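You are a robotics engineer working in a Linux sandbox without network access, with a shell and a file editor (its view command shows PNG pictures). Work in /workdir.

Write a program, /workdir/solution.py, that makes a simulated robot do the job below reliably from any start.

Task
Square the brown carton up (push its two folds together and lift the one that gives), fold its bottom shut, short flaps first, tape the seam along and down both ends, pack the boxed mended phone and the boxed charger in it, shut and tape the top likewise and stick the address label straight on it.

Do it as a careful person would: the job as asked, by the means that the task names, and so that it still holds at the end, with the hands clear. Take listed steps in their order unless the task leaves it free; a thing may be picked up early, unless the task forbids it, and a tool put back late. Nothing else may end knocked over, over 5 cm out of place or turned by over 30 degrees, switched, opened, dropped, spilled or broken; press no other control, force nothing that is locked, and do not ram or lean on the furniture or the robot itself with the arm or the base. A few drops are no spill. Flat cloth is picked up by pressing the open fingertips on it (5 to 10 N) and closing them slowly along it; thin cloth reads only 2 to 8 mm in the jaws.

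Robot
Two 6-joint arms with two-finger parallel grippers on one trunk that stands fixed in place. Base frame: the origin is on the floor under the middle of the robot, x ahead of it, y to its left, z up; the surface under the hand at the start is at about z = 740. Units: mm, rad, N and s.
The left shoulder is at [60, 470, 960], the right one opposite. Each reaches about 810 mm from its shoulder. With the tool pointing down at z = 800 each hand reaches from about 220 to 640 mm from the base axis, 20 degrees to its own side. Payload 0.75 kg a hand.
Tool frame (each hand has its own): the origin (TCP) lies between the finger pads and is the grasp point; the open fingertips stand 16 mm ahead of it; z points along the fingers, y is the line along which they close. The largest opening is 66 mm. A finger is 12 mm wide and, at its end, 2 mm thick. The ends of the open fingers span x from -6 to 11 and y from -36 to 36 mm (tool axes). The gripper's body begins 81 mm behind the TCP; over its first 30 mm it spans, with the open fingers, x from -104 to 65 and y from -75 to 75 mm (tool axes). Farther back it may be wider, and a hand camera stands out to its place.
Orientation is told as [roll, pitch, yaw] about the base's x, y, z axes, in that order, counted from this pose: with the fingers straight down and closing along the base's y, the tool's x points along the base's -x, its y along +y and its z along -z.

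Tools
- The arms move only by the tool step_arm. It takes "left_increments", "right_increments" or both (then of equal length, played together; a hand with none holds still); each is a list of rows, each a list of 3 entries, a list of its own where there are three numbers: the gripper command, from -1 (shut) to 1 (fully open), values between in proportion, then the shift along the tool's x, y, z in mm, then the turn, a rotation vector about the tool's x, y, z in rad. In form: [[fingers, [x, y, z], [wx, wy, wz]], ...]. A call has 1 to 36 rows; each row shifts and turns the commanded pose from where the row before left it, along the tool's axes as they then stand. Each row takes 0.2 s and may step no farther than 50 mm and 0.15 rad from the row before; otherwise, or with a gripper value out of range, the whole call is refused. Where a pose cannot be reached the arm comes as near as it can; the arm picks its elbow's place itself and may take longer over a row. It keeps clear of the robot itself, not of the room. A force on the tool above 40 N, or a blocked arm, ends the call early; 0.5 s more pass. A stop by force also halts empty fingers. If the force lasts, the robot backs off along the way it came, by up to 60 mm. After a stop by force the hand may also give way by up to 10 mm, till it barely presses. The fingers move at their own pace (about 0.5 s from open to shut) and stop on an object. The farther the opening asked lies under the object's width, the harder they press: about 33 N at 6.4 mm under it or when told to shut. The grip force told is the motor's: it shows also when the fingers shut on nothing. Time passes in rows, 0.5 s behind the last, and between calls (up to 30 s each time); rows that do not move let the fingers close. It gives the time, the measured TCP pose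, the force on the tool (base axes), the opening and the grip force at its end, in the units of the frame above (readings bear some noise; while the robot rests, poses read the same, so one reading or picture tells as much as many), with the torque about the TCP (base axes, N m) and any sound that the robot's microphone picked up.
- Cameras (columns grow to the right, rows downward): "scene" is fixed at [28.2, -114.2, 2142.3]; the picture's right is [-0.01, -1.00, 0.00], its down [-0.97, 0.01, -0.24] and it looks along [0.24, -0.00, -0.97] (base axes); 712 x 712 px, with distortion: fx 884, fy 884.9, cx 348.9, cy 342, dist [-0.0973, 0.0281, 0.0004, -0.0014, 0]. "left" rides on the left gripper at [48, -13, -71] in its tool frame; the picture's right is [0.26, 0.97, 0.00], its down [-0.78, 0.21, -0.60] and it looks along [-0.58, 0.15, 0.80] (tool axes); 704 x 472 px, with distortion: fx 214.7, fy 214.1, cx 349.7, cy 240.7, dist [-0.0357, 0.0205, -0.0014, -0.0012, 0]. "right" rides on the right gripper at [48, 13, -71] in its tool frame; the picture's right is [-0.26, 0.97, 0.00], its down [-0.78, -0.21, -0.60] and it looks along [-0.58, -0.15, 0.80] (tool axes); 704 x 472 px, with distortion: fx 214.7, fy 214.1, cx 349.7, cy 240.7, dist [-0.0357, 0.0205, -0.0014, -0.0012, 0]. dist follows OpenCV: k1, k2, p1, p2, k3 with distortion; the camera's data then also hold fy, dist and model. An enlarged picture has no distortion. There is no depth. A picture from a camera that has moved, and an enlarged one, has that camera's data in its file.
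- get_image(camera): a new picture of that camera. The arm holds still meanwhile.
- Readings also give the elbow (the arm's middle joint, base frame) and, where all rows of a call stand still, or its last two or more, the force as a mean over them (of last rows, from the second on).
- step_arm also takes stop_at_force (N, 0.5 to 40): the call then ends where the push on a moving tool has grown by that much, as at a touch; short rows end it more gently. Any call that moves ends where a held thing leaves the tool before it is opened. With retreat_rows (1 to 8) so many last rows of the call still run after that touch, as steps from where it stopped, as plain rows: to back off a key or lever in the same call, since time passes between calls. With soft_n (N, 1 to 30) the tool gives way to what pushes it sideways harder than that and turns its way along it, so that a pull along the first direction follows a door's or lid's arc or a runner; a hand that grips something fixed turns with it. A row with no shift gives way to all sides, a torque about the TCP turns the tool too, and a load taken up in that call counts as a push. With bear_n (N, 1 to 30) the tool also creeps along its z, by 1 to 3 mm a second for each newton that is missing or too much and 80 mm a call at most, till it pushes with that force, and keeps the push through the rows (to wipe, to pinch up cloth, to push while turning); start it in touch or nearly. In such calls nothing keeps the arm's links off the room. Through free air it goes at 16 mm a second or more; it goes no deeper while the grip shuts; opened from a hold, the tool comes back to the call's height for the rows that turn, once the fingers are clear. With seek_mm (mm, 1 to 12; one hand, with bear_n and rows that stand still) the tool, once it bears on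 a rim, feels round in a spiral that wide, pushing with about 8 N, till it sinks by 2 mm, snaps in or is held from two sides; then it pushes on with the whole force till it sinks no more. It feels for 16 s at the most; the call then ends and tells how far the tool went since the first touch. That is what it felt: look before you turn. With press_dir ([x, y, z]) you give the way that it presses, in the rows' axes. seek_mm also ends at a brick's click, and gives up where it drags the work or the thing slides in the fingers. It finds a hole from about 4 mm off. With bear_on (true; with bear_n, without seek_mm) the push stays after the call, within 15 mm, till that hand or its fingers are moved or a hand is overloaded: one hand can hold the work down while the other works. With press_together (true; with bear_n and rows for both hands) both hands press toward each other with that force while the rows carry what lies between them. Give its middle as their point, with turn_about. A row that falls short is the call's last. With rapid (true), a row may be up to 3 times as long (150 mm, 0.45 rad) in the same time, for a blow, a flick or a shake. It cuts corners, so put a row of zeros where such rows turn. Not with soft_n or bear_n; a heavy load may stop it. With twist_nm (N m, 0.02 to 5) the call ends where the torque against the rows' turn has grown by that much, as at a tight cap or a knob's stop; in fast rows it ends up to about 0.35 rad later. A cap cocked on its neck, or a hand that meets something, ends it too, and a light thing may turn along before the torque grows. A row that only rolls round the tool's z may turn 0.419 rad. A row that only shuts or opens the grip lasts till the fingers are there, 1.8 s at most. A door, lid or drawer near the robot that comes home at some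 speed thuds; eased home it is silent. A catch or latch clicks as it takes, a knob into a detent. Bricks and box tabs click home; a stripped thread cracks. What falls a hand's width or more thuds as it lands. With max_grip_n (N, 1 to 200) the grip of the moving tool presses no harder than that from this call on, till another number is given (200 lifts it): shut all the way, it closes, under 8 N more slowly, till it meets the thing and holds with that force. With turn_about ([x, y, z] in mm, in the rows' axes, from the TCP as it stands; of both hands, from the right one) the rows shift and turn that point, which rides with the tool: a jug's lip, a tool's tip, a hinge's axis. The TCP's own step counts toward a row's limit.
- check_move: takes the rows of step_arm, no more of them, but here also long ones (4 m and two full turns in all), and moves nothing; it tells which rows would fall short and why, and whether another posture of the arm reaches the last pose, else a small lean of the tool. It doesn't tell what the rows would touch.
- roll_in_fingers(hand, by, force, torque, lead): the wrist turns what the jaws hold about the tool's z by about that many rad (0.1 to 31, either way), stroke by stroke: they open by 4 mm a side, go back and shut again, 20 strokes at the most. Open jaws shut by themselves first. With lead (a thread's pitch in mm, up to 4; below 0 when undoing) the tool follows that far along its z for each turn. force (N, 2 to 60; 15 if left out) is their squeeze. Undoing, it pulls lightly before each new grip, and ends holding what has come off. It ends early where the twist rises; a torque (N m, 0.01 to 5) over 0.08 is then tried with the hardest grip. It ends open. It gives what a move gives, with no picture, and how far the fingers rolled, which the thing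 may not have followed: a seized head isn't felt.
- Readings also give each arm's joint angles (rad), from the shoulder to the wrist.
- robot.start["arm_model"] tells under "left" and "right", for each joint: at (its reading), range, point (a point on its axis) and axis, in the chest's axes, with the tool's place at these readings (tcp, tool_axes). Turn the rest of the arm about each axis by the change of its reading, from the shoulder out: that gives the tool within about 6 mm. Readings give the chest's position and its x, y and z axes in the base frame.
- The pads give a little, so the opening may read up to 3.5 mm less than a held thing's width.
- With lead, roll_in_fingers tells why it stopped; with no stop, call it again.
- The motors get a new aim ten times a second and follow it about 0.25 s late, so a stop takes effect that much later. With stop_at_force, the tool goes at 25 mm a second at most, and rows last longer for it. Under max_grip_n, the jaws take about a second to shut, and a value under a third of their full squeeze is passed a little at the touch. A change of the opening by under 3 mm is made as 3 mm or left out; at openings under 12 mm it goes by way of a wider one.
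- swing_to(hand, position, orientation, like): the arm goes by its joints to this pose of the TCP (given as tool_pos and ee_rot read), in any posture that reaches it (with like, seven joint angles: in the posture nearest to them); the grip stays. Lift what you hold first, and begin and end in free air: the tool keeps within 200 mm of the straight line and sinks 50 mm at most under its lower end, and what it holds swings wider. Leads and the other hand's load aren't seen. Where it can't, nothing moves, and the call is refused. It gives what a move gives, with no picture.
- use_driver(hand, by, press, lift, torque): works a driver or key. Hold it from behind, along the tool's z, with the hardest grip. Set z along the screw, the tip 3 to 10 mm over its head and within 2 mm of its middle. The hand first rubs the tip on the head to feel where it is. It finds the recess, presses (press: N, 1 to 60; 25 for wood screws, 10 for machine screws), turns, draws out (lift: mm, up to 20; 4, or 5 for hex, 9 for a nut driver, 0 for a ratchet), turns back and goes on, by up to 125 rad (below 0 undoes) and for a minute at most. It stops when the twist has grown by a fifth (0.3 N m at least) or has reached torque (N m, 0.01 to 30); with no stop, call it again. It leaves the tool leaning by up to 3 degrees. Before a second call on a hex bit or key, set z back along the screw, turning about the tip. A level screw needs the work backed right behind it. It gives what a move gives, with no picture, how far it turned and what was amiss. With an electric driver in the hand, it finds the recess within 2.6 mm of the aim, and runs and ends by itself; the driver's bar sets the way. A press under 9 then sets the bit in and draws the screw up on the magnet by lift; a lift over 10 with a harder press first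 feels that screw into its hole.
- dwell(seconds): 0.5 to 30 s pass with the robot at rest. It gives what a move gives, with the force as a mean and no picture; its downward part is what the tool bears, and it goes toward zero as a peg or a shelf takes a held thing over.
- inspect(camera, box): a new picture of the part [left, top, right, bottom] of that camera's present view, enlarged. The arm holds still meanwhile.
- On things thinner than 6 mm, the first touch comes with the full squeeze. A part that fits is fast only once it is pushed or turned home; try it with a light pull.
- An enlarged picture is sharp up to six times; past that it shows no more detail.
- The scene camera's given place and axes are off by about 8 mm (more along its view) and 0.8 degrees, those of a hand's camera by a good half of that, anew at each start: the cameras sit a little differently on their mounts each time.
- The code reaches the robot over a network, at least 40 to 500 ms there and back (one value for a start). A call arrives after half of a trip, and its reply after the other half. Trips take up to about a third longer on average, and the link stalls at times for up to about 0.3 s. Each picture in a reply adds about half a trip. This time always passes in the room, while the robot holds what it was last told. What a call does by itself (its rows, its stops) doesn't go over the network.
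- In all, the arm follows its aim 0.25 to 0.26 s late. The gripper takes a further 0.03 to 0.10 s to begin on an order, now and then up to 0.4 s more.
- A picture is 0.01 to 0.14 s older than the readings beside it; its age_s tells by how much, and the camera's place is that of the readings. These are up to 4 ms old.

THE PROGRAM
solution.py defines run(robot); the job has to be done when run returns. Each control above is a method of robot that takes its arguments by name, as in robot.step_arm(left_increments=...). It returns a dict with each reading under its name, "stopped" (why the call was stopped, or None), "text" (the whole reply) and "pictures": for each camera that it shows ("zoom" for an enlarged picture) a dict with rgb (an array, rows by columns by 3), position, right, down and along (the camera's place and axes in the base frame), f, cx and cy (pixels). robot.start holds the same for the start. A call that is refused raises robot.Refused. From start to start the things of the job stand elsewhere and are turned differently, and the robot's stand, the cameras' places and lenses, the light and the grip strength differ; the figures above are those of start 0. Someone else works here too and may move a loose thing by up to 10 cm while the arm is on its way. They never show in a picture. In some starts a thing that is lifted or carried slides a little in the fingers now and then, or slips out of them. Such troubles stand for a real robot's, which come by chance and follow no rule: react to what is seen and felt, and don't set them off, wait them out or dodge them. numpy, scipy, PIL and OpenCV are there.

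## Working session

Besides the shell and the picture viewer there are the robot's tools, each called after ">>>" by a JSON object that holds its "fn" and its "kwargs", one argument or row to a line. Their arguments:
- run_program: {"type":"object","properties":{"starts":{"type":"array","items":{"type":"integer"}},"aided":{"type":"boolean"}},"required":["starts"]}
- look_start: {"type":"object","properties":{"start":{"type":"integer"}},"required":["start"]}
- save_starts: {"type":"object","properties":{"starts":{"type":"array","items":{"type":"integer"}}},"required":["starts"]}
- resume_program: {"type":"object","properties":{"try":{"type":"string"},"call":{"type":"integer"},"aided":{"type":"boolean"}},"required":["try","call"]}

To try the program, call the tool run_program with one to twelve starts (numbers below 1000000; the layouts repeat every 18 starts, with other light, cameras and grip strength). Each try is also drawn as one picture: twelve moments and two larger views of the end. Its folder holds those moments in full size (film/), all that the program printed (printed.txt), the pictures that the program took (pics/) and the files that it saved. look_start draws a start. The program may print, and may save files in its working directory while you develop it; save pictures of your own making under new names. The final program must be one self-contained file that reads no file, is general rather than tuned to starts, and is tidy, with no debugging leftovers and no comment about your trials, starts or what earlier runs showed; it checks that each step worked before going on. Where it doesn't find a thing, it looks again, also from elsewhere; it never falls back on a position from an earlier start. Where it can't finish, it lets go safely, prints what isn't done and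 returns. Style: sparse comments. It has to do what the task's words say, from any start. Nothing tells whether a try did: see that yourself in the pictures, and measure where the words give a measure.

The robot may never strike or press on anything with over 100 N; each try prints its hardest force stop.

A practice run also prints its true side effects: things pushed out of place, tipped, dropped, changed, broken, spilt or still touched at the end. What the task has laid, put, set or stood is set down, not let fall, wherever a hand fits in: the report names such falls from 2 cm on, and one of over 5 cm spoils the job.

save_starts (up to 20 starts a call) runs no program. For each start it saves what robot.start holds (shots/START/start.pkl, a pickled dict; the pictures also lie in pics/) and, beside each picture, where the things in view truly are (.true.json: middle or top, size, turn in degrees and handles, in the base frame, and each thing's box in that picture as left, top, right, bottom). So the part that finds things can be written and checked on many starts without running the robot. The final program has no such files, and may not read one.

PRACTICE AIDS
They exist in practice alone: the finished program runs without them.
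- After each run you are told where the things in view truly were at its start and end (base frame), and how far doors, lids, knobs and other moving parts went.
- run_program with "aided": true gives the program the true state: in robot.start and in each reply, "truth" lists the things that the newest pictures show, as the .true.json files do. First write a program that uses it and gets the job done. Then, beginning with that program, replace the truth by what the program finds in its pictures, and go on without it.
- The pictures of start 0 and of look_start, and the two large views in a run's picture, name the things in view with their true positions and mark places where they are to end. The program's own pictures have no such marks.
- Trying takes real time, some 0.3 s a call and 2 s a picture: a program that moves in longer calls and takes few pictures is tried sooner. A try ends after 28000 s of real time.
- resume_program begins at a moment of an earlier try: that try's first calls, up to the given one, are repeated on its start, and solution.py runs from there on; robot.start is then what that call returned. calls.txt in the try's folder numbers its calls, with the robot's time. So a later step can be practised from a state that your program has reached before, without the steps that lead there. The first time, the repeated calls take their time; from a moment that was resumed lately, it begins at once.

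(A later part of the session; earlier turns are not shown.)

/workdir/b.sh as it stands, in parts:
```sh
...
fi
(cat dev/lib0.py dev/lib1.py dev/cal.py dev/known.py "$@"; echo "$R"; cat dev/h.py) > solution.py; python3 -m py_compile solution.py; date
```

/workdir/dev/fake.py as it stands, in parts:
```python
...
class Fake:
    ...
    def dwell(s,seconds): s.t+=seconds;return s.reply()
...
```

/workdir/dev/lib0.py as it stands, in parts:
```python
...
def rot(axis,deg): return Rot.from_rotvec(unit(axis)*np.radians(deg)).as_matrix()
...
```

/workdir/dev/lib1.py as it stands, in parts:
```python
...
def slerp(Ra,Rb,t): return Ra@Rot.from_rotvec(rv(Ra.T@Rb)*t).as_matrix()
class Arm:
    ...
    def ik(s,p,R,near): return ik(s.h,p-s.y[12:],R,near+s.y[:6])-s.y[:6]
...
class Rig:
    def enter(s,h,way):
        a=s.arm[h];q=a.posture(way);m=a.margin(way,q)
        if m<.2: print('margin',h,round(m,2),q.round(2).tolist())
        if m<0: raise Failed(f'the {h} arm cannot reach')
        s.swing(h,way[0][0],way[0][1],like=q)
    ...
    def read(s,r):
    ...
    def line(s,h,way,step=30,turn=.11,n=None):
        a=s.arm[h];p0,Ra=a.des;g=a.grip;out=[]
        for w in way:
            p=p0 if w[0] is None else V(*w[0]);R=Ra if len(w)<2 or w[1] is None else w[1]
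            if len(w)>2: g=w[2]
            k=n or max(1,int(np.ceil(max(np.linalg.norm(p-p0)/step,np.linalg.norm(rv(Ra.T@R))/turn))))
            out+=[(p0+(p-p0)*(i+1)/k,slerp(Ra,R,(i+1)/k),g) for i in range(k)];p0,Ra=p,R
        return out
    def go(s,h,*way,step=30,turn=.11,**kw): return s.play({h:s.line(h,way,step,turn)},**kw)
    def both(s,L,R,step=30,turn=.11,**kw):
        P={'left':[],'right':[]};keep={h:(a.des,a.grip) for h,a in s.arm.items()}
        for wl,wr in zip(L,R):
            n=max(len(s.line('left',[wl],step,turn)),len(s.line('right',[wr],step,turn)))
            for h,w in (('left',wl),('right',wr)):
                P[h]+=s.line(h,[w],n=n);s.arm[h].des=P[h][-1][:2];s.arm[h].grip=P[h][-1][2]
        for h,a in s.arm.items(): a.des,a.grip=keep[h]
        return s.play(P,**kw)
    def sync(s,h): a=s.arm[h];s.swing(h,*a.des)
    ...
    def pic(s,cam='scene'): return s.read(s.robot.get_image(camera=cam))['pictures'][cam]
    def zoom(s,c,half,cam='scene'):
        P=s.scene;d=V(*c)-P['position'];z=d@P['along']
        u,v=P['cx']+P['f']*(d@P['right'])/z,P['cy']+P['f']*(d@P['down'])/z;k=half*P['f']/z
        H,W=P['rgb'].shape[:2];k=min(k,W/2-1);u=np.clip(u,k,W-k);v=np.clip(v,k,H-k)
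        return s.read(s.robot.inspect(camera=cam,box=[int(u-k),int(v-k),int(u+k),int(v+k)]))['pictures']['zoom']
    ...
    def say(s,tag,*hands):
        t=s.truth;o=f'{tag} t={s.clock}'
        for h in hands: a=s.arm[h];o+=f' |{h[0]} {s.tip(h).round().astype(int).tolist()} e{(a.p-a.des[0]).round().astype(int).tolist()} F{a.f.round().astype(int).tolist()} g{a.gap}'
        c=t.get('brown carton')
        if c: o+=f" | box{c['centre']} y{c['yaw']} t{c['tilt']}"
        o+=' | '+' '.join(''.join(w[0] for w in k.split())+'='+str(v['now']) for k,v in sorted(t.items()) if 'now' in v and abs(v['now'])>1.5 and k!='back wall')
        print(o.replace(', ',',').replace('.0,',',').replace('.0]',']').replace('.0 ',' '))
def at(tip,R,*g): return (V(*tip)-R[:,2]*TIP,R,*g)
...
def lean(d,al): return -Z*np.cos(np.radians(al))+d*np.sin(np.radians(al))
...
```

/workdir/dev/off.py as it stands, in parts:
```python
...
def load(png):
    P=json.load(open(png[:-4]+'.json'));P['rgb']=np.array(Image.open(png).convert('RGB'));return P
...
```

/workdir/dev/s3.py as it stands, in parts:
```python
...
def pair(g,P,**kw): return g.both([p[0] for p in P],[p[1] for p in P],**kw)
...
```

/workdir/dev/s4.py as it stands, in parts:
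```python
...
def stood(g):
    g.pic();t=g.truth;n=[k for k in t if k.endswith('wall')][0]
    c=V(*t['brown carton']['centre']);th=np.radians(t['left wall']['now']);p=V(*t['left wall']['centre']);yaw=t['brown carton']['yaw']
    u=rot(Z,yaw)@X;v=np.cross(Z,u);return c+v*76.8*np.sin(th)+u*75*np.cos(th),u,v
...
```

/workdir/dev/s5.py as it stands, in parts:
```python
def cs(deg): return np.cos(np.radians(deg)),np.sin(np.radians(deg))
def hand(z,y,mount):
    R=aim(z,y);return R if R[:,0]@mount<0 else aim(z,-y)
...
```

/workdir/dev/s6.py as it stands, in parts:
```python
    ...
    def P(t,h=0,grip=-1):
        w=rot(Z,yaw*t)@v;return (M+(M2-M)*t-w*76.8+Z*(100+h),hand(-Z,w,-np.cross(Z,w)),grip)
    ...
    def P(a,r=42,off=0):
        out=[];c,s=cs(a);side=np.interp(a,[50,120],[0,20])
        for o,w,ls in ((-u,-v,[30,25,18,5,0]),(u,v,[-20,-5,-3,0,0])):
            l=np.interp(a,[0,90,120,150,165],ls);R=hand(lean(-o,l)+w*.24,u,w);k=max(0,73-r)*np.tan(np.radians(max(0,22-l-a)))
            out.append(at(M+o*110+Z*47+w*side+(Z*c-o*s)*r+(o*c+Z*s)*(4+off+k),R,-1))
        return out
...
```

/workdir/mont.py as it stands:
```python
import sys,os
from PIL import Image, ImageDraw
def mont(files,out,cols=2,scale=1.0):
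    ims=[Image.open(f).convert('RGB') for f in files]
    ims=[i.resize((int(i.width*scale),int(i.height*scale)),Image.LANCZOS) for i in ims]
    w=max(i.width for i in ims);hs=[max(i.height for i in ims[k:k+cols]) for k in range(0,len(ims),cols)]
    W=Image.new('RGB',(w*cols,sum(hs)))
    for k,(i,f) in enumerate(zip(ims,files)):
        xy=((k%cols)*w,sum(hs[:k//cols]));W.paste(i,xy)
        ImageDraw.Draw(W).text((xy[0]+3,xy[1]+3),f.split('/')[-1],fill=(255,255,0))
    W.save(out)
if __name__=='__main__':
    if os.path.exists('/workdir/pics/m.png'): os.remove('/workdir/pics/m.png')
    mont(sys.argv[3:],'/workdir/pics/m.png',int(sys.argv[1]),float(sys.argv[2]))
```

```bash
cd /workdir && python3 - <<'E'
import json
T=json.load(open('shots/17/pics/000_scene.true.json'))
for t in (T if isinstance(T,list) else T.get('things',T)): print(t)
E
cat dev/cal.py dev/e5.py; cat dev/lay.py
```

```text
{'name': 'brown carton', 'centre': [435.0, -138.0, 742.0], 'size': [220.0, 101.0, 4.0], 'yaw': -92.0, 'tilt': 0, 'foot_top_z': [740.0, 743.0]}
{'name': 'boxed mended phone', 'centre': [252.0, 91.0, 765.0], 'size': [140.0, 45.0, 50.0], 'yaw': -98.0, 'tilt': 0, 'foot_top_z': [740.0, 790.0], 'box': [193, 376, 276, 446]}
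{'name': 'brown carton inside', 'top': [390.0, -136.0, 818.0], 'size': [208.0, 138.0], 'yaw': -92.0}
{'name': 'boxed charger', 'centre': [347.0, 77.0, 755.0], 'size': [85.0, 50.0, 30.0], 'yaw': 167.0, 'tilt': 0, 'foot_top_z': [740.0, 770.0], 'box': [242, 344, 293, 398]}
{'name': 'address label', 'centre': [523.0, 110.0, 815.0], 'size': [76.0, 114.0, 0.0], 'yaw': -62.0, 'tilt': 0, 'foot_top_z': [814.0, 816.0], 'box': [274, 247, 316, 301]}
{'name': 'brown carton back wall', 'centre': [430.0, -288.0, 751.0], 'moves': 'turns', 'axis': [-1.0, 0.03, 0.0], 'pivot': [426.0, -398.0, 749.0], 'now': 178.0, 'shut_open': [90.0, 0.0], 'box': [402, 364, 534, 467]}
{'name': 'brown carton back bottom flap', 'centre': [341.0, -285.0, 751.0], 'handles': [[310.0, -319.0, 751.0]], 'moves': 'turns', 'axis': [-0.03, -1.0, 0.0], 'pivot': [379.0, -286.0, 751.0], 'now': 0.0, 'shut_open': [90.0, 0.0], 'box': [387, 411, 517, 505]}
{'name': 'brown carton back top flap', 'centre': [518.0, -291.0, 751.0], 'handles': [[548.0, -292.0, 751.0]], 'moves': 'turns', 'axis': [0.03, 1.0, 0.0], 'pivot': [480.0, -289.0, 751.0], 'now': 0.0, 'shut_open': [90.0, 0.0], 'box': [427, 343, 526, 410]}
{'name': 'brown carton front bottom flap', 'centre': [346.0, -135.0, 742.0], 'handles': [[317.0, -98.0, 742.0]], 'moves': 'turns', 'axis': [0.03, 1.0, 0.0], 'pivot': [384.0, -136.0, 742.0], 'now': 0.0, 'shut_open': [90.0, 0.0], 'box': [310, 411, 420, 467]}
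{'name': 'brown carton left wall', 'centre': [436.0, -103.0, 748.0], 'moves': 'turns', 'axis': [-1.0, 0.03, 0.0], 'pivot': [433.0, -178.0, 749.0], 'now': 2.0, 'shut_open': [90.0, 0.0], 'box': [329, 334, 425, 409]}
{'name': 'brown carton left bottom flap', 'centre': [351.0, -100.0, 748.0], 'handles': [[320.0, -123.0, 749.0]], 'moves': 'turns', 'axis': [-0.03, -1.0, 0.03], 'pivot': [389.0, -101.0, 748.0], 'now': 0.0, 'shut_open': [90.0, 0.0], 'box': [311, 375, 403, 446]}
{'name': 'brown carton front top flap', 'centre': [523.0, -141.0, 742.0], 'handles': [[553.0, -142.0, 742.0]], 'moves': 'turns', 'axis': [-0.03, -1.0, 0.0], 'pivot': [485.0, -140.0, 742.0], 'now': 0.0, 'shut_open': [90.0, 0.0], 'box': [373, 304, 432, 365]}
{'name': 'brown carton left top flap', 'centre': [521.0, -106.0, 748.0], 'handles': [[550.0, -107.0, 748.0]], 'moves': 'turns', 'axis': [0.03, 1.0, -0.03], 'pivot': [483.0, -104.0, 748.0], 'now': 0.0, 'shut_open': [90.0, 0.0], 'box': [354, 304, 430, 365]}
{'name': 'label feeder', 'centre': [546.0, 122.0, 777.0], 'size': [120.0, 118.0, 75.0], 'yaw': -62.0, 'tilt': 0, 'foot_top_z': [740.0, 815.0], 'box': [262, 236, 327, 305]}
{'name': 'red tape gun', 'centre': [394.0, -521.0, 769.0], 'size': [307.0, 125.0, 58.0], 'yaw': 10.0, 'tilt': 0, 'foot_top_z': [740.0, 798.0], 'handles': [[305.0, -554.0, 769.0]], 'box': [586, 401, 641, 548]}
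{'name': 'leaflet', 'centre': [716.0, -282.0, 873.0], 'size': [420.0, 193.0, 265.0], 'yaw': -97.0, 'tilt': 0, 'foot_top_z': [740.0, 1005.0], 'box': [400, 133, 689, 379]}
from scipy.optimize import least_squares
class Cam:
    def __init__(s,P):
        s.rgb=P['rgb'];s.c=V(*P['position'])
        u,_,vt=np.linalg.svd(np.c_[P['right'],P['down'],P['along']]);s.R=u@vt
        s.K=np.array([[P['f'],0,P['cx']],[0,P.get('fy',P['f']),P['cy']],[0,0,1.]]);s.dist=V(*P.get('dist',[0]*5))
    def project(s,pts):
        d=(np.asarray(pts,float)-s.c)@s.R;z=np.maximum(d[...,2],1e-3)
        x,y=np.clip(d[...,0]/z,-3,3),np.clip(d[...,1]/z,-3,3);k1,k2,p1,p2,k3=s.dist;r=x*x+y*y;k=1+r*(k1+r*(k2+r*k3))
        return np.stack([s.K[0,0]*(x*k+2*p1*x*y+p2*(r+2*x*x))+s.K[0,2],s.K[1,1]*(y*k+p1*(r+2*y*y)+2*p2*x*y)+s.K[1,2]],-1)
    def sheet(s,o,a,b,size):
        i,j=np.meshgrid(np.arange(size[0]),np.arange(size[1]))
        uv=(s.project(o+i[...,None]*a+j[...,None]*b)+PIX).astype(np.float32);H,W=s.rgb.shape[:2]
        ok=(uv[...,0]>0)&(uv[...,1]>0)&(uv[...,0]<W-1)&(uv[...,1]<H-1)
        return cv2.remap(s.rgb,uv[...,0],uv[...,1],cv2.INTER_CUBIC,borderMode=cv2.BORDER_REPLICATE),ok
PIX=-0.5
AT={'left':0,'right':15,'scene':30}
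SHEETS=[(V(780,650,785),V(0,-1.1,0),V(-1.1,0,0),(1300,600)),(V(790,150,1060),V(0,-1.1,0),V(-.45,0,-1),(720,340))]
def features(cam):
    sift=cv2.SIFT_create(1200,contrastThreshold=.02);out=[]
    for o,a,b,size in SHEETS:
        im,ok=cam.sheet(o,a,b,size);im=cv2.cvtColor(im,cv2.COLOR_RGB2GRAY)
        ok=cv2.erode(ok.astype(np.uint8),np.ones((9,9)))
        kp={(round(k.pt[0]),round(k.pt[1])):k for k in sift.detect(im,ok) if k.size<14}
        kp=[cv2.KeyPoint(*k.pt,k.size,0,k.response,k.octave) for k in kp.values()]
        if len(kp)<5: out.append(None);continue
        kp,des=sift.compute(im,kp);xy=np.array([k.pt for k in kp])-.25
        d=(o+xy[:,:1]*a+xy[:,1:]*b-cam.c)@cam.R;des=np.sqrt(des/des.sum(1,keepdims=True))
        out.append((d/np.linalg.norm(d,axis=1,keepdims=True),des))
    return out
def meet(c1,d1,c2,d2):
    n=np.cross(d1,d2);nn=np.maximum((n*n).sum(-1),1e-9);b=c2-c1
    t1=(np.cross(b,d2)*n).sum(-1)/nn;t2=(np.cross(b,d1)*n).sum(-1)/nn
    return (b*n).sum(-1)/np.sqrt(nn),t1,t2,np.sqrt(nn)
def calibrate(views):
    cams=[v[0] for v in views];F=[features(c) for c in cams];M=[]
    for i in range(len(views)):
        for j in range(i):
            if views[i][1]==views[j][1]=='scene': continue
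            for A,B in zip(F[i],F[j]):
                if A is None or B is None: continue
                S=A[1]@B[1].T;b=S.argmax(1);top=np.sqrt(np.maximum(2-2*np.sort(S,1)[:,-2:],0));a=np.arange(len(b))
                ok=(top[:,1]<.8*top[:,0])&(S.argmax(0)[b]==a)&(top[:,1]<.5)
                gap,t1,t2,sn=meet(cams[i].c,A[0]@cams[i].R.T,cams[j].c,B[0][b]@cams[j].R.T)
                z=cams[i].c[2]+t1*(A[0]@cams[i].R.T)[:,2]
                ok&=(abs(gap)<70)&(t1>90)&(t2>90)&(z>600)&(z<1150)&(sn>.15)
                k=np.flatnonzero(ok)
                if len(k)>=4: M+=[(i,j,*A[0][m],*B[0][b[m]]) for m in k[np.argsort(top[k,1])][:60]]
    M=np.array(M);I,J=M[:,0].astype(int),M[:,1].astype(int);f=V(*[min(c.K[0,0],2000) for c in cams])
    def poses(x):
        out=[]
        for cam,h,q in views:
            y=x[AT[h]:]
            out.append(corrected(cam,h,q,y))
        return np.array([o[0] for o in out]),np.array([o[1] for o in out])
    def gaps(x):
        C,R=poses(x)
        gap,t1,t2,_=meet(C[I],np.einsum('nij,nj->ni',R[I],M[:,2:5]),C[J],np.einsum('nij,nj->ni',R[J],M[:,5:8]))
        return gap,np.sqrt((t1/f[I])**2+(t2/f[J])**2+1)
    prior=np.r_[np.tile([.02,.01,.01,.05,.03,.03]+[3,3,7]+[.006]*3+[4,4,1.5],2),[8]*3,[.012]*3];x=np.zeros(36)
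    for scale in (12,6,3,1.5,1,.6,.4,.4,.4):
        gap,sig=gaps(x);w=1/(1+(gap/sig/scale)**2)/sig/max(scale,1)
        Jm=np.array([(gaps(x+np.eye(36)[k]*prior*.01)[0]-gap)*w/.01 for k in range(36)]).T
        H=Jm.T@Jm+np.eye(36)
        x=x-prior*np.linalg.solve(H,Jm.T@(gap*w)+x/prior)
    gap,sig=gaps(x);good=abs(gap/sig)<1
    return x,dict(n=len(M),good=good.sum(),rms=np.median(abs(gap/sig)),per=[int((good&((I==i)|(J==i))).sum()) for i in range(len(views))],cov=np.linalg.inv(H)*np.outer(prior,prior))
def corrected(cam,h,q,y):
    if h=='scene': return cam.c+y[:3],cam.R@Rot.from_rotvec(y[3:6]).as_matrix()
    p0,Ra=fk(h,q);p,R=fk(h,q+y[:6])
    return p+y[12:15]+R@(Ra.T@(cam.c-p0)+y[6:9]),R@Ra.T@cam.R@Rot.from_rotvec(y[9:12]).as_matrix()
def run(robot):
    g=Rig(robot);log=[];T=dict(g.truth)
    joints(g,PARK);g.say('park','left','right')
    sc=[g.pic()];T.update(g.truth)
    sc+=[g.zoom(V(480,80,780),330),g.zoom(V(520,-340,780),330)];T.update(g.truth)
    for i in range(8):
        joints(g,{h:VIEWS[h][i] for h in SH})
        for h in SH:
            P=g.pic(h);a=g.arm[h];log.append(dict(h=h,P=P,q=a.q.copy(),p=a.p.copy(),R=a.R.copy()))
        print(i,[(g.arm[h].q-VIEWS[h][i]).round(3).tolist() for h in SH]) if i==7 else 0
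    joints(g,PARK)
    pickle.dump((sc,log,T),open('log.pkl','wb'))
import json,glob,numpy as np,cv2,pickle
def truth(s):
    T={}
    for f in sorted(glob.glob(f'shots/{s}/pics/*.true.json')):
        t=json.load(open(f))
        for x in (t if isinstance(t,list) else t.get('things',t)): T[x['name']]=x
    return T
if __name__=='__main__':
    W=[]
    for s in range(18):
        T=truth(s);im=np.full((300,480,3),255,np.uint8)
        def px(p): return np.int32(np.c_[(600-p[:,1])/3,(950-p[:,0])/3])
        o=f'{s:2d}'
        for n,t in T.items():
            if 'size' not in t or 'centre' not in t: continue
            a=np.radians(t['yaw']);u=np.array([np.cos(a),np.sin(a)]);v=np.array([-u[1],u[0]]);c=np.array(t['centre'][:2]);sx,sy=t['size'][:2]
            if n=='brown carton': c=c+u*75;sx,sy=370,250
            P=np.array([c+u*i*sx/2+v*j*sy/2 for i,j in ((1,1),(1,-1),(-1,-1),(-1,1))])
            col={'brown carton':(0,80,160),'boxed mended phone':(255,0,0),'boxed charger':(0,200,220),'red tape gun':(0,0,255),'label feeder':(0,0,0),'address label':(0,160,0),'leaflet':(200,0,200)}.get(n)
            cv2.polylines(im,[px(P)],True,col or (160,160,160),1,cv2.LINE_AA)
            if col and n!='address label': o+=f" {n.split()[-1][:4]} {t['centre'][0]:.0f},{t['centre'][1]:.0f},{t['yaw']:.0f}"
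        for y in (470,-470): cv2.circle(im,tuple(px(np.array([[60,y]]))[0].tolist()),190,(200,200,200),1)
        cv2.line(im,(0,260),(480,260),(120,120,120));cv2.line(im,(200,0),(200,300),(220,220,220))
        cv2.putText(im,str(s),(5,20),0,.6,(0,0,0));cv2.rectangle(im,(0,0),(479,299),(0,0,0));W.append(im);print(o)
    cv2.imwrite('pics/lay.png',np.vstack([np.hstack(W[i:i+3]) for i in range(0,18,3)]))
```

View /workdir/runs/034_start17/film.png

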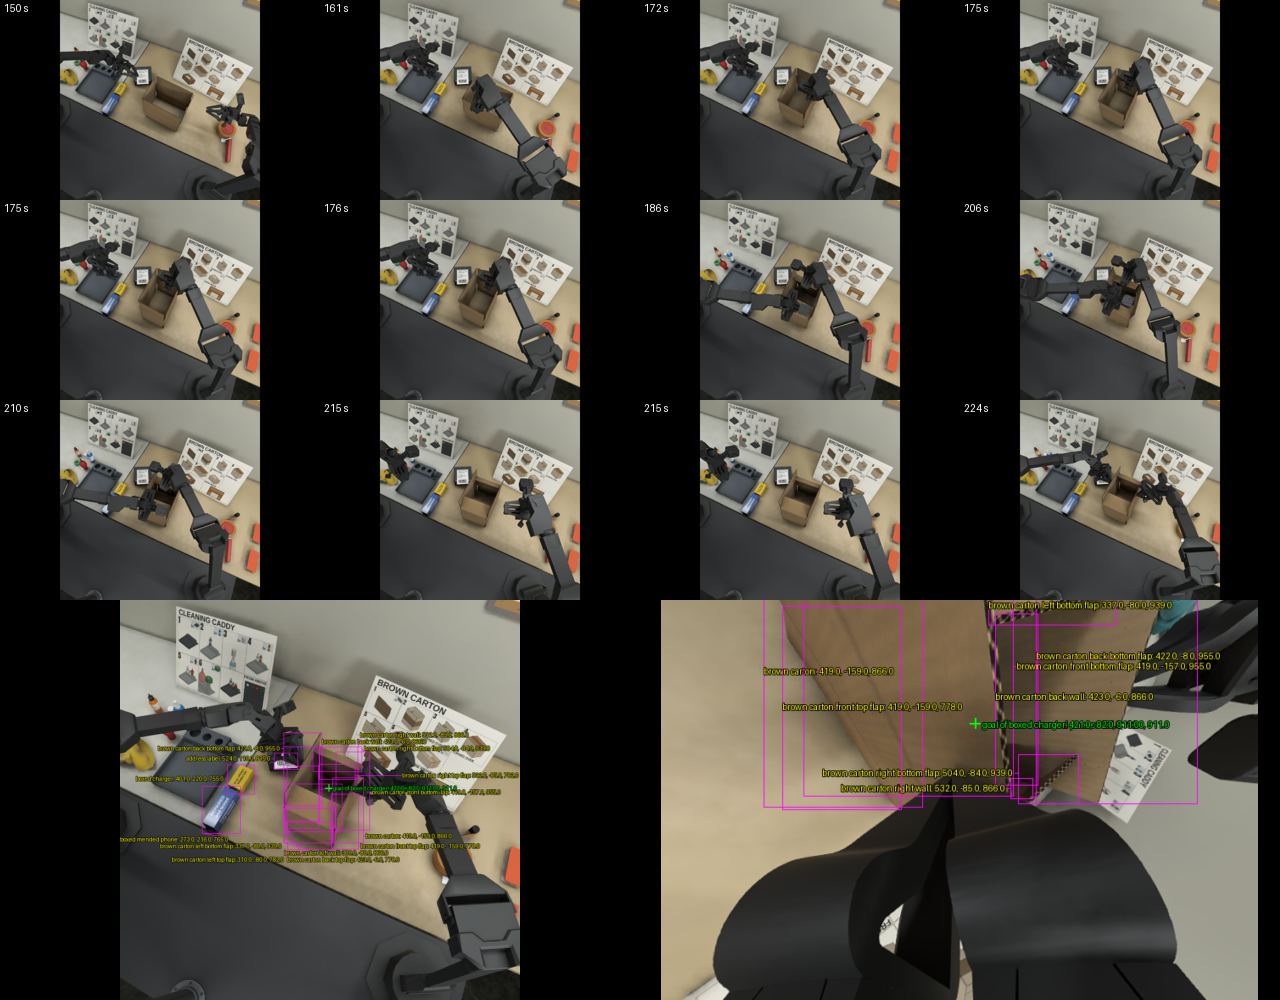

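View /workdir/pics/lay.png

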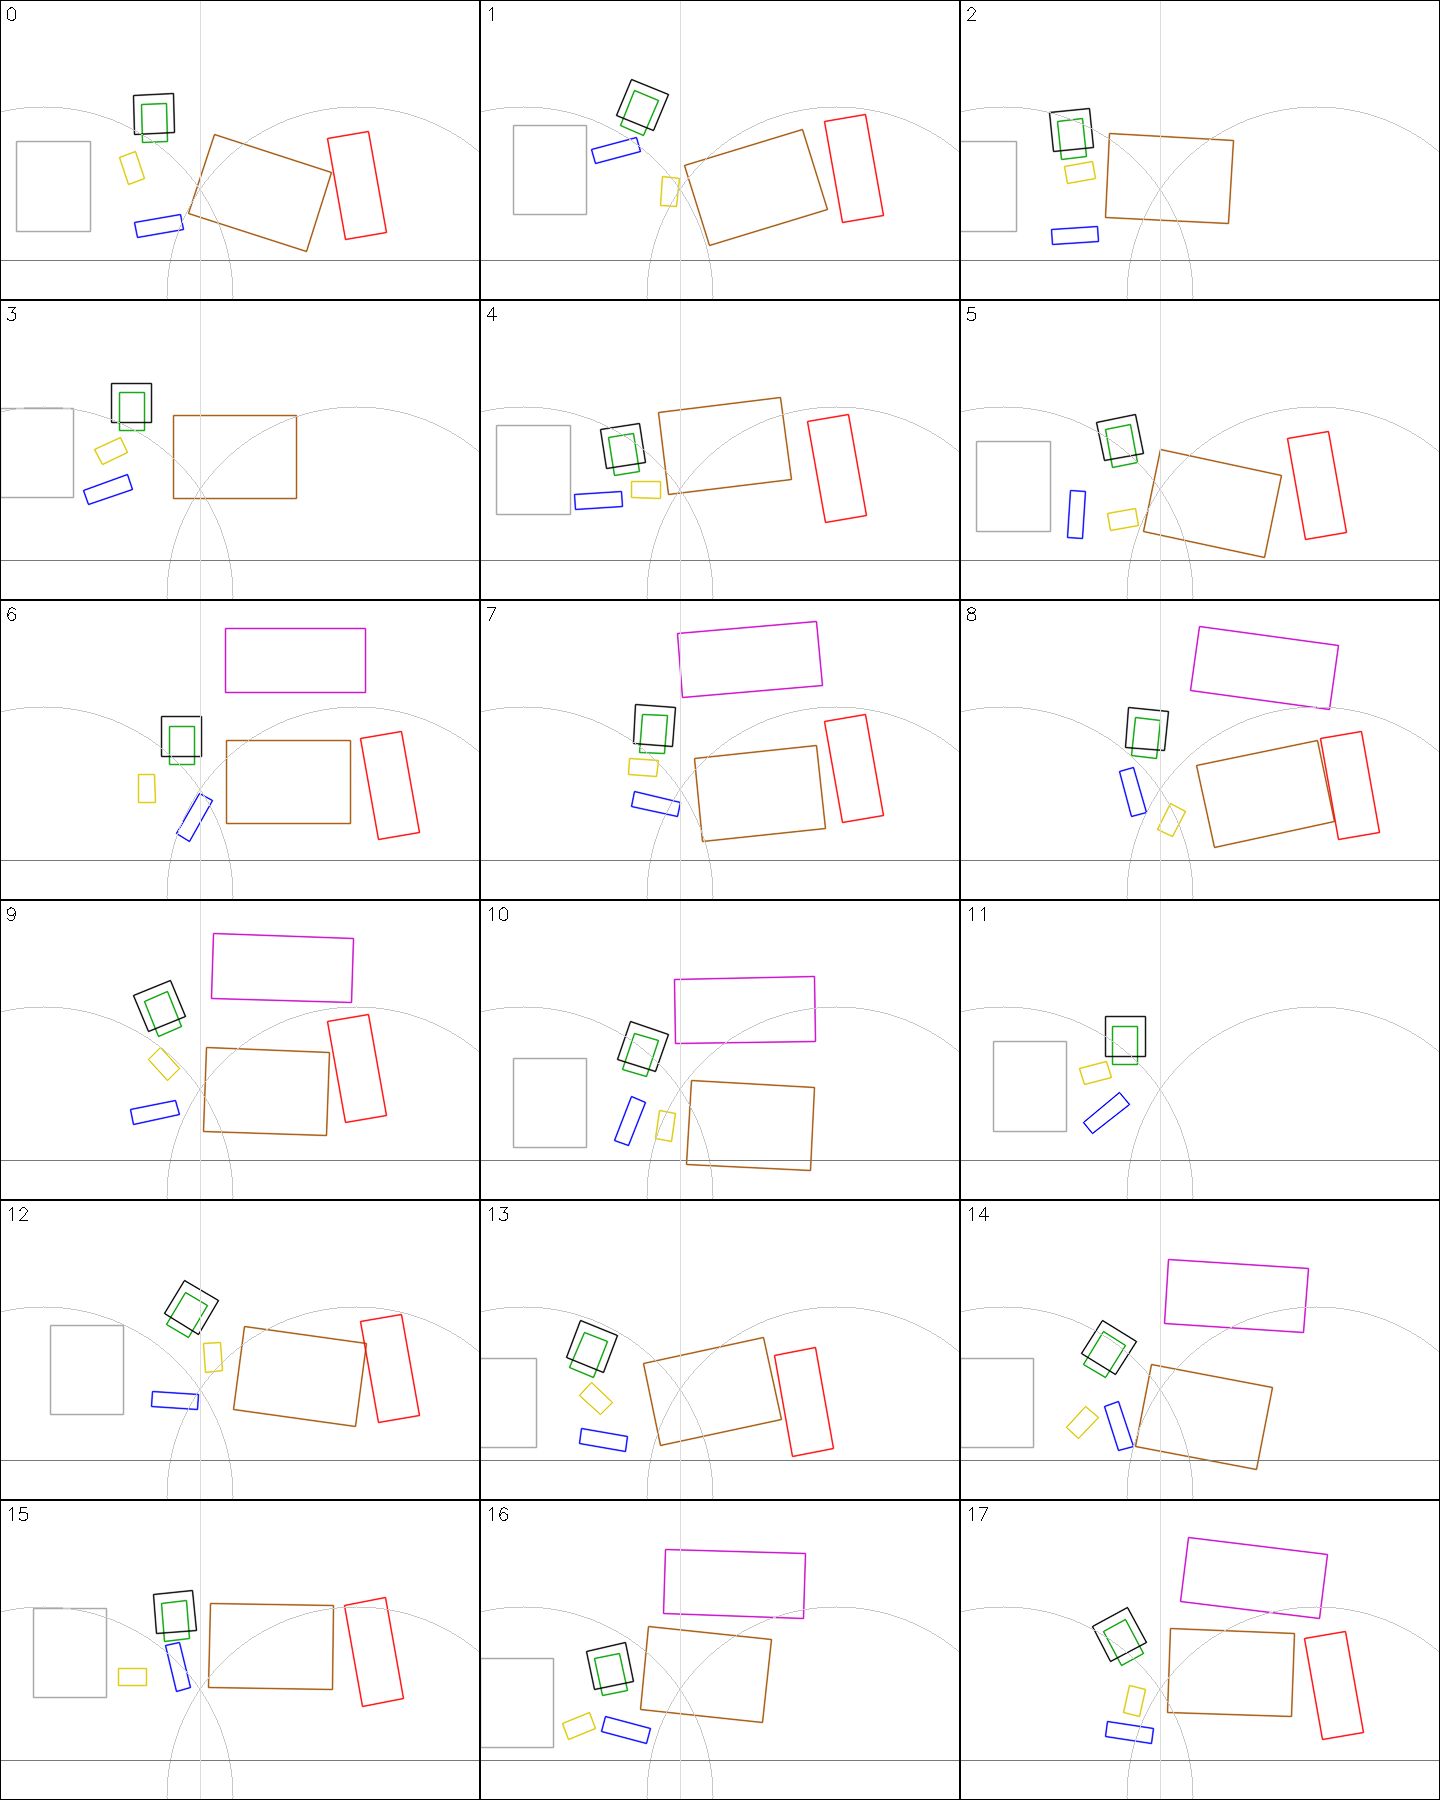

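```bash
cd /workdir && python3 dev/lay.py; ls runs/002*/pics runs/003*/pics runs/004_start3/pics | head -60
```

```text
 0 cart 395,-110,-108 phon 271,123,-80 char 446,204,-162 feed 608,138,-88 gun 394,-471,10
 1 cart 366,-156,-73 phon 498,192,-75 char 375,31,-5 feed 635,112,-112 gun 444,-521,10
 2 cart 418,47,-93 phon 243,255,-87 char 432,240,-80 feed 559,265,-84
 3 cart 480,-30,-90 phon 381,276,-71 char 496,266,115 feed 641,205,-90
 4 cart 503,-60,-83 phon 348,245,93 char 381,102,89 feed 512,171,-81 gun 444,-471,10
 5 cart 355,-84,-102 phon 306,251,176 char 292,110,-80 feed 537,120,-79 gun 394,-471,10
 6 cart 404,-190,-90 phon 298,17,150 char 384,160,1 feed 541,55,-90 gun 394,-571,10 leaf 769,-285,-90
 7 cart 362,-165,-84 phon 337,72,77 char 447,110,86 gun 444,-521,10 feed 574,77,-94 leaf 771,-209,-85
 8 cart 353,-244,-78 phon 374,82,-164 char 289,-34,-26 gun 394,-571,10 feed 562,40,-95 leaf 746,-313,-98
 9 cart 378,-125,-92 phon 313,136,102 char 458,108,-138 gun 444,-471,10 leaf 745,-247,-92 feed 632,121,-68
10 cart 277,-137,-93 phon 286,149,159 char 272,44,-8 feed 510,111,-108 leaf 619,-195,-89
11 phon 310,161,-51 char 431,193,106 feed 541,105,-90
12 cart 431,-226,-98 phon 349,75,-94 char 478,-39,4 feed 628,25,-121 gun 444,-571,10
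13 cart 360,-23,-78 phon 230,230,-100 char 354,252,47 feed 510,264,-112 gun 344,-371,10
14 cart 313,-58,-101 phon 271,124,18 char 282,233,-43 feed 508,153,-122 leaf 662,-229,-94
15 cart 512,-139,-91 phon 450,66,14 char 419,203,89 feed 613,76,-85 gun 494,-521,10
16 cart 434,-3,-96 phon 260,162,-105 char 272,303,-68 feed 451,211,-78 leaf 699,-163,-92
17 cart 435,-138,-92 phon 252,91,-98 char 347,77,167 feed 546,122,-62 gun 394,-521,10 leaf 716,-282,-97
runs/002_start3/pics:
000_left.json
000_left.png
000_right.json
000_right.png
000_scene.json
000_scene.png
003_scene.json
003_scene.png
004_zoom.json
004_zoom.png
005_zoom.json
005_zoom.png
006_zoom.json
006_zoom.png
007_zoom.json
007_zoom.png
008_zoom.json
008_zoom.png
009_zoom.json
009_zoom.png
011_right.json
011_right.png
014_right.json
014_right.png
016_right.json
016_right.png
018_right.json
018_right.png
021_left.json
021_left.png

runs/003_start3/pics:
000_left.json
000_left.png
000_right.json
000_right.png
000_scene.json
000_scene.png
038_left.json
038_left.png
040_left.json
040_left.png
043_left.json
043_left.png

runs/004_start3/pics:
000_left.json
000_left.png
000_right.json
000_right.png
000_scene.json
000_scene.png
```

```bash
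cd /workdir && python3 mont.py 3 0.75 runs/002_start3/pics/00[4-9]_zoom.png
```

```text
(no output)
```

View /workdir/pics/m.png

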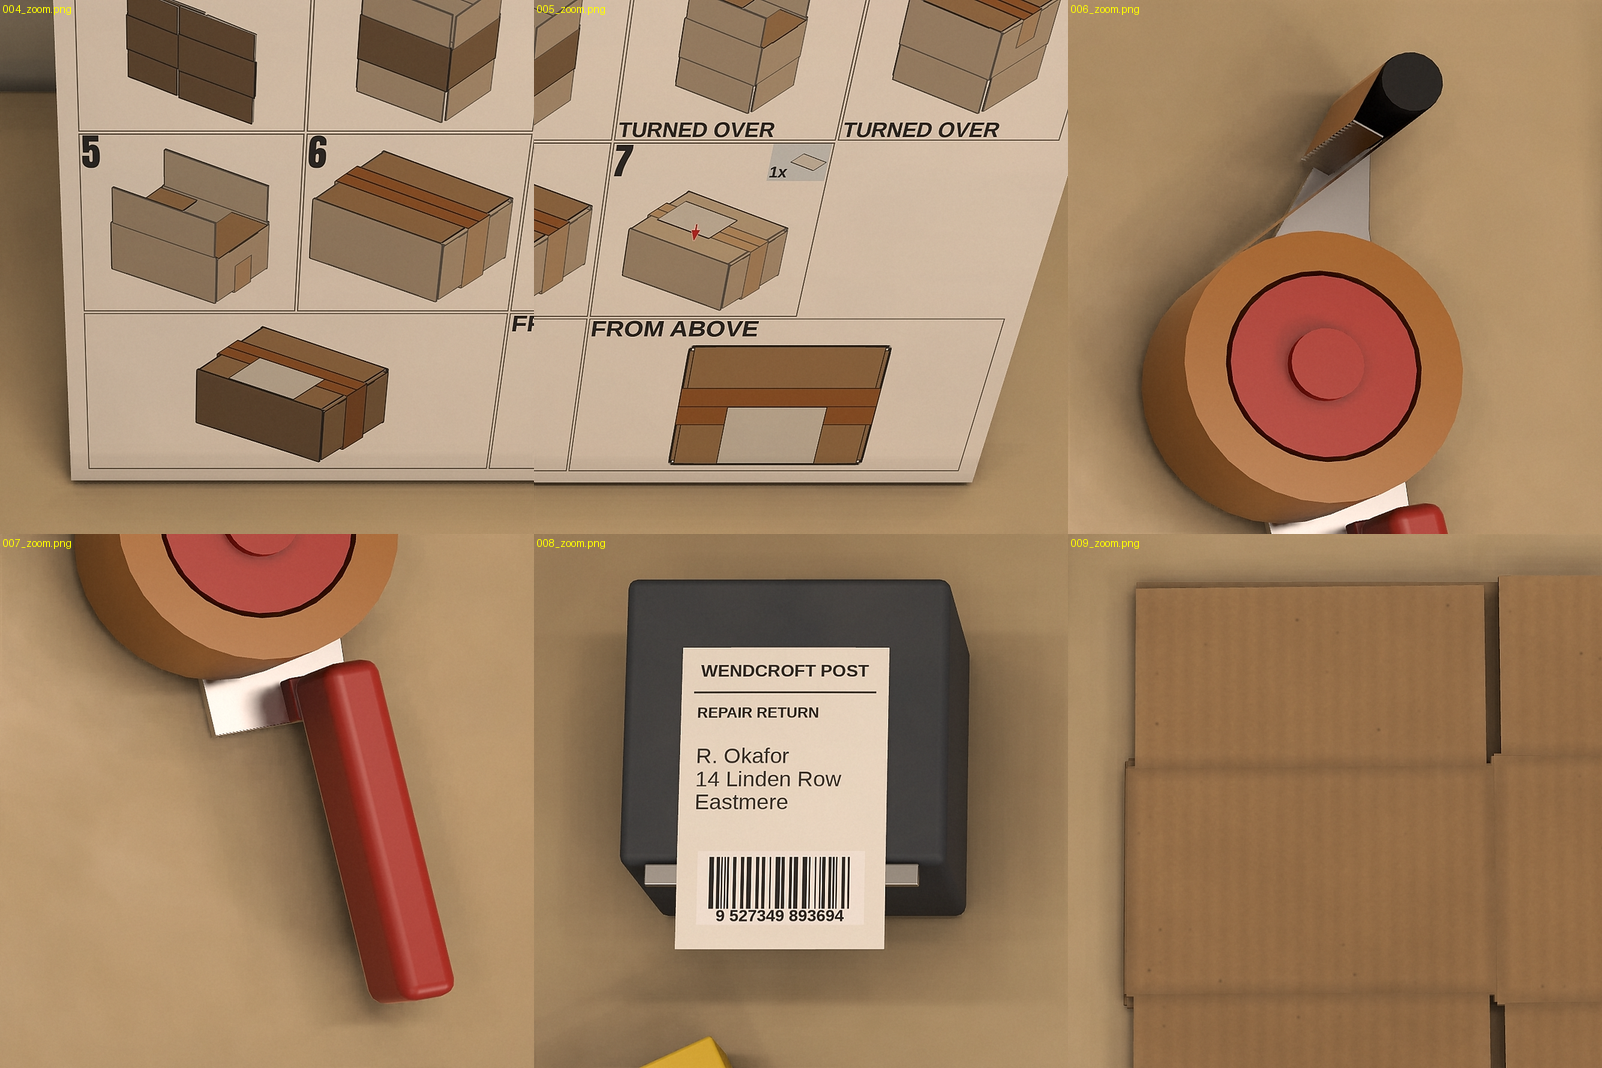

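```bash
cd /workdir && cat > dev/s7.py <<'E'
def rim(g):
    M,u,v=stood(g);return M+Z*50.5,u,v
def shut(g):
    M,u,v=rim(g)
    RW=hand(lean(v,12),u,-v);RN=hand(lean(u,55),v,Z)
    def S(a,off=0):
        c,s=cs(a);p=[M+o*110-Z*3.6-v*24+(Z*c-o*s)*r+(o*c+Z*s)*(k+off) for o,r,k in ((-u,40,7),(u,45,4))]
        return at(p[0],RN,-1),at(p[1]-u*33,RW,1)
    def L(o,a,off=0,r=46):
        c,s=cs(a);return at(M+o*75+(Z*c-o*s)*r+(o*c+Z*s)*(5+off),hand(lean(-o,42),v,u),-1)
    def up(w,d): return (w[0]+d,*w[1:])
    W=at(M-v*24-Z*22,RW,1)
    g.enter('left',[up(S(0,30)[0],Z*60),S(0)[0],S(98)[0]]);g.enter('right',[up(S(0,15)[1],Z*60),S(0)[1],W])
    pair(g,[S(0,15)])
    pair(g,[S(a) for a in np.linspace(0,50,6)],step=12);g.say('50','left','right')
    pair(g,[S(a) for a in np.linspace(60,100,5)],step=12);g.say('100','left','right')
    g.go('right',up(W,u*8+Z*6),W,step=8);g.say('wedge','left','right')
    n=S(100)[0];g.go('left',up(n,-u*50+Z*20),up(n,-u*80+Z*40+v*40));g.pic();g.say('left off','right')
    g.go('left',at(M-u*130+v*125+Z*50,slerp(RN,L(v,0)[1],.5)),L(v,0,40),L(v,0,12))
    for a,b in ((0,35),(35,70),(70,96)):
        g.go('left',*[L(v,a) for a in np.linspace(a,b,4)],step=10);g.say(f'A{b}','left','right')
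    g.go('right',up(W,Z*30),up(W,Z*125),step=15);g.pic();g.say('out','left')
    g.go('right',L(-v,0,50,110),L(-v,0,12))
    for a,b in ((0,35),(35,70),(70,96)):
        g.go('right',*[L(-v,a) for a in np.linspace(a,b,4)],step=10);g.say(f'B{b}','left','right')
    dwell(g,25);g.pic();g.say('held','left','right')
    pair(g,[(L(v,a),L(-v,a)) for a in (80,60,40)]+[(L(v,30,40,90),L(-v,30,40,90))],step=15);g.pic();g.say('off');g.zoom(M,170)
def tape(g): pass
STEPS=[shut,tape]
E
./b.sh -r 033 shorts shut dev/s1.py dev/s3.py dev/s4.py dev/s5.py dev/s6.py dev/s7.py && python3 dev/fake.py
```

```text
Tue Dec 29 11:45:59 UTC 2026
margin left 0.15 [-1.55, 0.93, 0.51, 0.98, 1.65, -1.42]
margin right -0.07 [0.63, 0.86, 0.29, 0.2, 1.87, 2.27]
FAILED the right arm cannot reach
== shut 3s [l joints 8@1]call 72
```

```bash
cd /workdir && python3 - <<'E'
s=open('dev/s7.py').read()
s=s.replace("RW=hand(lean(v,12),u,-v);RN=hand(lean(u,55),v,Z)","RW=hand(lean(v,12),u,-v);z=lean(u,55)-v*.25;RN=hand(z,np.cross(u,z),Z)")
s=s.replace("return at(p[0],RN,-1),at(p[1]-u*33,RW,1)","R=rot(v,-np.interp(a,[0,60],[12,0]))@RW;return at(p[0],RN,-1),at(p[1]-R[:,1]*33*np.sign(R[:,1]@u),R,1)")
s=s.replace("[up(S(0,30)[0],Z*60),","[up(S(0,30)[0],Z*20),")
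open('dev/s7.py','w').write(s)
E
./b.sh -r 033 shorts shut dev/s1.py dev/s3.py dev/s4.py dev/s5.py dev/s6.py dev/s7.py && python3 dev/fake.py "print(rot(Y,-12)@-Z,rim(g))" shut
```

```text
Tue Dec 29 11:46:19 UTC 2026
[ 0.2  0.  -1. ] (array([394.4, -75.5, 916.5]), array([1., 0., 0.]), array([0., 1., 0.]))
FAILED IK ('left', array([312.2,  56.6, 976.8]), [-0.98, 0.1, 1.9, -0.2, 0.48, -0.86])
== shut 15s [arms 24@7]call 72
```

```bash
cd /workdir && python3 - <<'E'
s=open('dev/lib1.py').read()
s=s.replace("""        a=s.arm[h];p0,Ra=a.des;g=a.grip;out=[]
""","""        a=s.arm[h];p0,Ra=a.des;g=a.grip;out=[];q=a.qd
""")
s=s.replace("""            out+=[(p0+(p-p0)*(i+1)/k,slerp(Ra,R,(i+1)/k),g) for i in range(k)];p0,Ra=p,R
""","""            for more in range(4):
                rows=[(p0+(p-p0)*(i+1)/k,slerp(Ra,R,(i+1)/k),g) for i in range(k)];qs=[q]
                for r in rows: qs.append(a.ik(r[0],r[1],qs[-1]))
                jump=np.abs(np.diff(qs,axis=0)).max()
                if n or jump<.2: break
                k=int(np.ceil(k*min(jump/.17,2)))
            out+=rows;p0,Ra=p,R;q=qs[-1]
""")
s=s.replace("keep={h:(a.des,a.grip) for","keep={h:(a.des,a.grip,a.qd) for")
s=s.replace("s.arm[h].grip=P[h][-1][2]\n","s.arm[h].grip=P[h][-1][2]\n                for r in P[h][-n:]: s.arm[h].qd=s.arm[h].ik(r[0],r[1],s.arm[h].qd)\n")
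s=s.replace("a.des,a.grip=keep[h]","a.des,a.grip,a.qd=keep[h]")
open('dev/lib1.py','w').write(s)
E
./b.sh -r 033 shorts shut dev/s1.py dev/s3.py dev/s4.py dev/s5.py dev/s6.py dev/s7.py && python3 dev/fake.py shut
```

```text
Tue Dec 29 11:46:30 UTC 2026
== shut 65s [arms 14@13]call 72
```

```bash
cd /workdir && sed -i 's/up(W,Z\*30),up(W,Z\*125),step=15/up(W,Z*30-v*6),up(W,Z*125-v*40),step=15/' dev/s7.py && ./b.sh -r 033 shorts shut dev/s1.py dev/s3.py dev/s4.py dev/s5.py dev/s6.py dev/s7.py && python3 dev/fake.py shut
```

```text
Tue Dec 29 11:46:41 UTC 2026
== shut 65s [arms 18@13]call 72
```

>>> {"fn": "resume_program", "kwargs": {
  "try": "033_start17",
  "call": 72,
  "aided": true
}}

```text
start 17: the program ran to its end; ended at 245 s after 25 calls; force stops 0; side effects: none; picture: runs/035_start17/film.png
truly, at the start (base frame, mm): brown carton middle [435.0, -138.0, 742.0], turned -92.0 degrees; boxed mended phone middle [252.0, 91.0, 765.0], turned -98.0 degrees; brown carton inside top [390.0, -136.0, 818.0], turned -92.0 degrees; boxed charger middle [347.0, 77.0, 755.0], turned 167.0 degrees; address label middle [523.0, 110.0, 815.0], turned -62.0 degrees; brown carton back wall middle [430.0, -288.0, 751.0], turned to 178.0 degrees (shut 90.0, open 0.0); brown carton back bottom flap middle [341.0, -285.0, 751.0], turned to 0.0 degrees (shut 90.0, open 0.0); brown carton back top flap middle [518.0, -291.0, 751.0], turned to 0.0 degrees (shut 90.0, open 0.0); brown carton front bottom flap middle [346.0, -135.0, 742.0], turned to 0.0 degrees (shut 90.0, open 0.0); brown carton left wall middle [436.0, -103.0, 748.0], turned to 2.0 degrees (shut 90.0, open 0.0); brown carton left bottom flap middle [351.0, -100.0, 748.0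], turned to 0.0 degrees (shut 90.0, open 0.0); brown carton front top flap middle [523.0, -141.0, 742.0], turned to 0.0 degrees (shut 90.0, open 0.0); brown carton left top flap middle [521.0, -106.0, 748.0], turned to 0.0 degrees (shut 90.0, open 0.0); label feeder middle [546.0, 122.0, 777.0], turned -62.0 degrees; red tape gun middle [394.0, -521.0, 769.0], turned 10.0 degrees; leaflet middle [716.0, -282.0, 873.0], turned -97.0 degrees
truly, at the end (base frame, mm): brown carton middle [345.0, -241.0, 866.0], turned 14.0 degrees; boxed mended phone middle [273.0, 216.0, 765.0], turned 0.0 degrees; brown carton inside top [325.0, -167.0, 911.0], turned 14.0 degrees; boxed charger middle [401.0, 220.0, 755.0], turned 180.0 degrees; address label middle [524.0, 110.0, 815.0], turned -62.0 degrees; brown carton right bottom flap middle [436.0, -138.0, 951.0], turned to 1.4 degrees (shut 90.0, open 0.0); brown carton front bottom flap middle [340.0, -225.0, 951.0], turned to 26.4 degrees (shut 90.0, open 0.0); brown carton back bottom flap middle [312.0, -90.0, 955.0], turned to -1.4 degrees (shut 90.0, open 0.0); brown carton right wall middle [437.0, -138.0, 866.0], turned to 87.4 degrees (shut 90.0, open 0.0); brown carton back wall middle [313.0, -91.0, 866.0], turned to 92.6 degrees (shut 90.0, open 0.0); brown carton left bottom flap middle [220.0, -194.0, 951.0], turned to -0.0 degrees (shut 90.0, open 0.0); brown carton left wall middle [220.0, -194.0, 866.0], turned to 87.4 degrees (shut 90.0, open 0.0); brown carton right top flap middle [437.0, -138.0, 782.0], turned to 0.0 degrees (shut 90.0, open 0.0); brown carton front top flap middle [344.0, -240.0, 778.0], turned to 1.6 degrees (shut 90.0, open 0.0); brown carton back top flap middle [313.0, -91.0,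 778.0], turned to -0.4 degrees (shut 90.0, open 0.0); brown carton left top flap middle [221.0, -193.0, 782.0], turned to 1.2 degrees (shut 90.0, open 0.0)
truly, parts that move: brown carton back wall turns from 90 (shut) to 0 (open) degrees: 178 at the start, 92.6 to 178 on the way, 92.6 at the end; brown carton back bottom flap turns from 90 (shut) to 0 (open) degrees: 0 at the start, -3.6 to 1.5 on the way, -1.4 at the end; brown carton back top flap turns from 90 (shut) to 0 (open) degrees: 0 at the start, -0.6 to 1.1 on the way, -0.4 at the end; brown carton front bottom flap turns from 90 (shut) to 0 (open) degrees: 0 at the start, -0.8 to 50.4 on the way, 26.4 at the end; brown carton left wall turns from 90 (shut) to 0 (open) degrees: 2 at the start, 2 to 87.4 on the way, 87.4 at the end; brown carton left bottom flap turns from 90 (shut) to 0 (open) degrees: 0 at the start, 0 to 0 on the way, -0 at the end; brown carton front top flap turns from 90 (shut) to 0 (open) degrees: 0 at the start, -1.2 to 10.4 on the way, 1.6 at the end; brown carton left top flap turns from 90 (shut) to 0 (open) degrees: 0 at the start, 0 to 1.3 on the way, 1.2 at the end
50 t=184.2 |l [311,-100,946] e[0,-1,2] F[-2,6,1] g0 |r [439,-99,943] e[0,0,0] F[-1,-1,1] g65.8 | box[398,-228,866] y31 t90 | lw=78.6 rbf=2.4 rw=78.6
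100 t=186 |l [326,-100,913] e[1,0,0] F[0,-1,2] g0 |r [427,-98,911] e[0,2,2] F[2,1,2] g65.8 | box[389,-243,866] y32 t90 | lw=77.2 rbf=1.7 rw=77.2
wedge t=188.1 |l [325,-100,912] e[0,0,-1] F[-2,1,3] g0 |r [403,-102,907] e[8,-3,13] F[11,4,10] g65.3 | box[366,-255,866] y34 t90 | bbf=-3.6 lw=71.9 rbf=3.1 rw=71.9
left off t=189.7 |r [400,-100,907] e[5,0,13] F[9,5,9] g65.6 | box[364,-252,866] y35 t90 | bbf=-3.6 lw=72 rbf=3 rw=72.0
A35 t=197.9 |l [395,-23,956] e[0,0,-1] F[-5,5,0] g0 |r [398,-99,907] e[4,0,13] F[6,4,7] g65.6 | box[363,-252,866] y35 t90 | bbf=-3.6 lw=72 rbf=3 rw=72.0
A70 t=199.6 |l [394,-43,937] e[0,-1,1] F[-5,8,0] g0 |r [398,-99,908] e[3,0,13] F[5,4,5] g65.6 | box[362,-252,866] y35 t90 | bbf=-3.6 lw=72 rbf=3 rw=72.0
A96 t=201.2 |l [394,-47,917] e[0,-1,0] F[1,-2,2] g0 |r [399,-100,908] e[4,0,13] F[4,2,7] g65.8 | box[362,-252,866] y33 t90 | bbf=-3.5 lw=73.2 rbf=3.3 rw=73.2
out t=204.1 |l [393,-47,915] e[-1,-1,-1] F[1,-1,2] g0 | box[351,-255,866] y30 t90 | lw=73.7 rw=73.7
B35 t=210.9 |l [393,-47,913] e[-1,0,-4] F[-1,2,1] g0 |r [397,-128,959] e[2,0,2] F[-5,-4,2] g0 | box[349,-241,866] y25 t90 | lw=79.1 rw=79.1
B70 t=212.6 |l [393,-47,912] e[-1,0,-4] F[-2,1,2] g0 |r [398,-109,949] e[4,-1,12] F[-2,-4,12] g0 | box[345,-229,866] y19 t90 | fbf=15.6 lw=86.2 rw=86.2
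B96 t=214.3 |l [393,-47,912] e[-1,0,-5] F[-1,1,0] g0 |r [395,-98,928] e[0,6,11] F[1,2,10] g0 | box[350,-246,865] y17 t88 | fbf=46.1 ftf=10.4 lw=87.4 rw=87.4
held t=240.1 |l [392,-47,909] e[-2,0,-8] F[-1,0,0] g0 |r [395,-100,925] e[0,4,8] F[1,2,14] g0 | box[351,-248,865] y17 t87 | fbf=50.4 ftf=10.4 lw=87.4 rw=87.4
off t=243.6 | box[345,-241,866] y14 t90 | fbf=26.4 ftf=1.6 lw=87.4 rw=87.4
```

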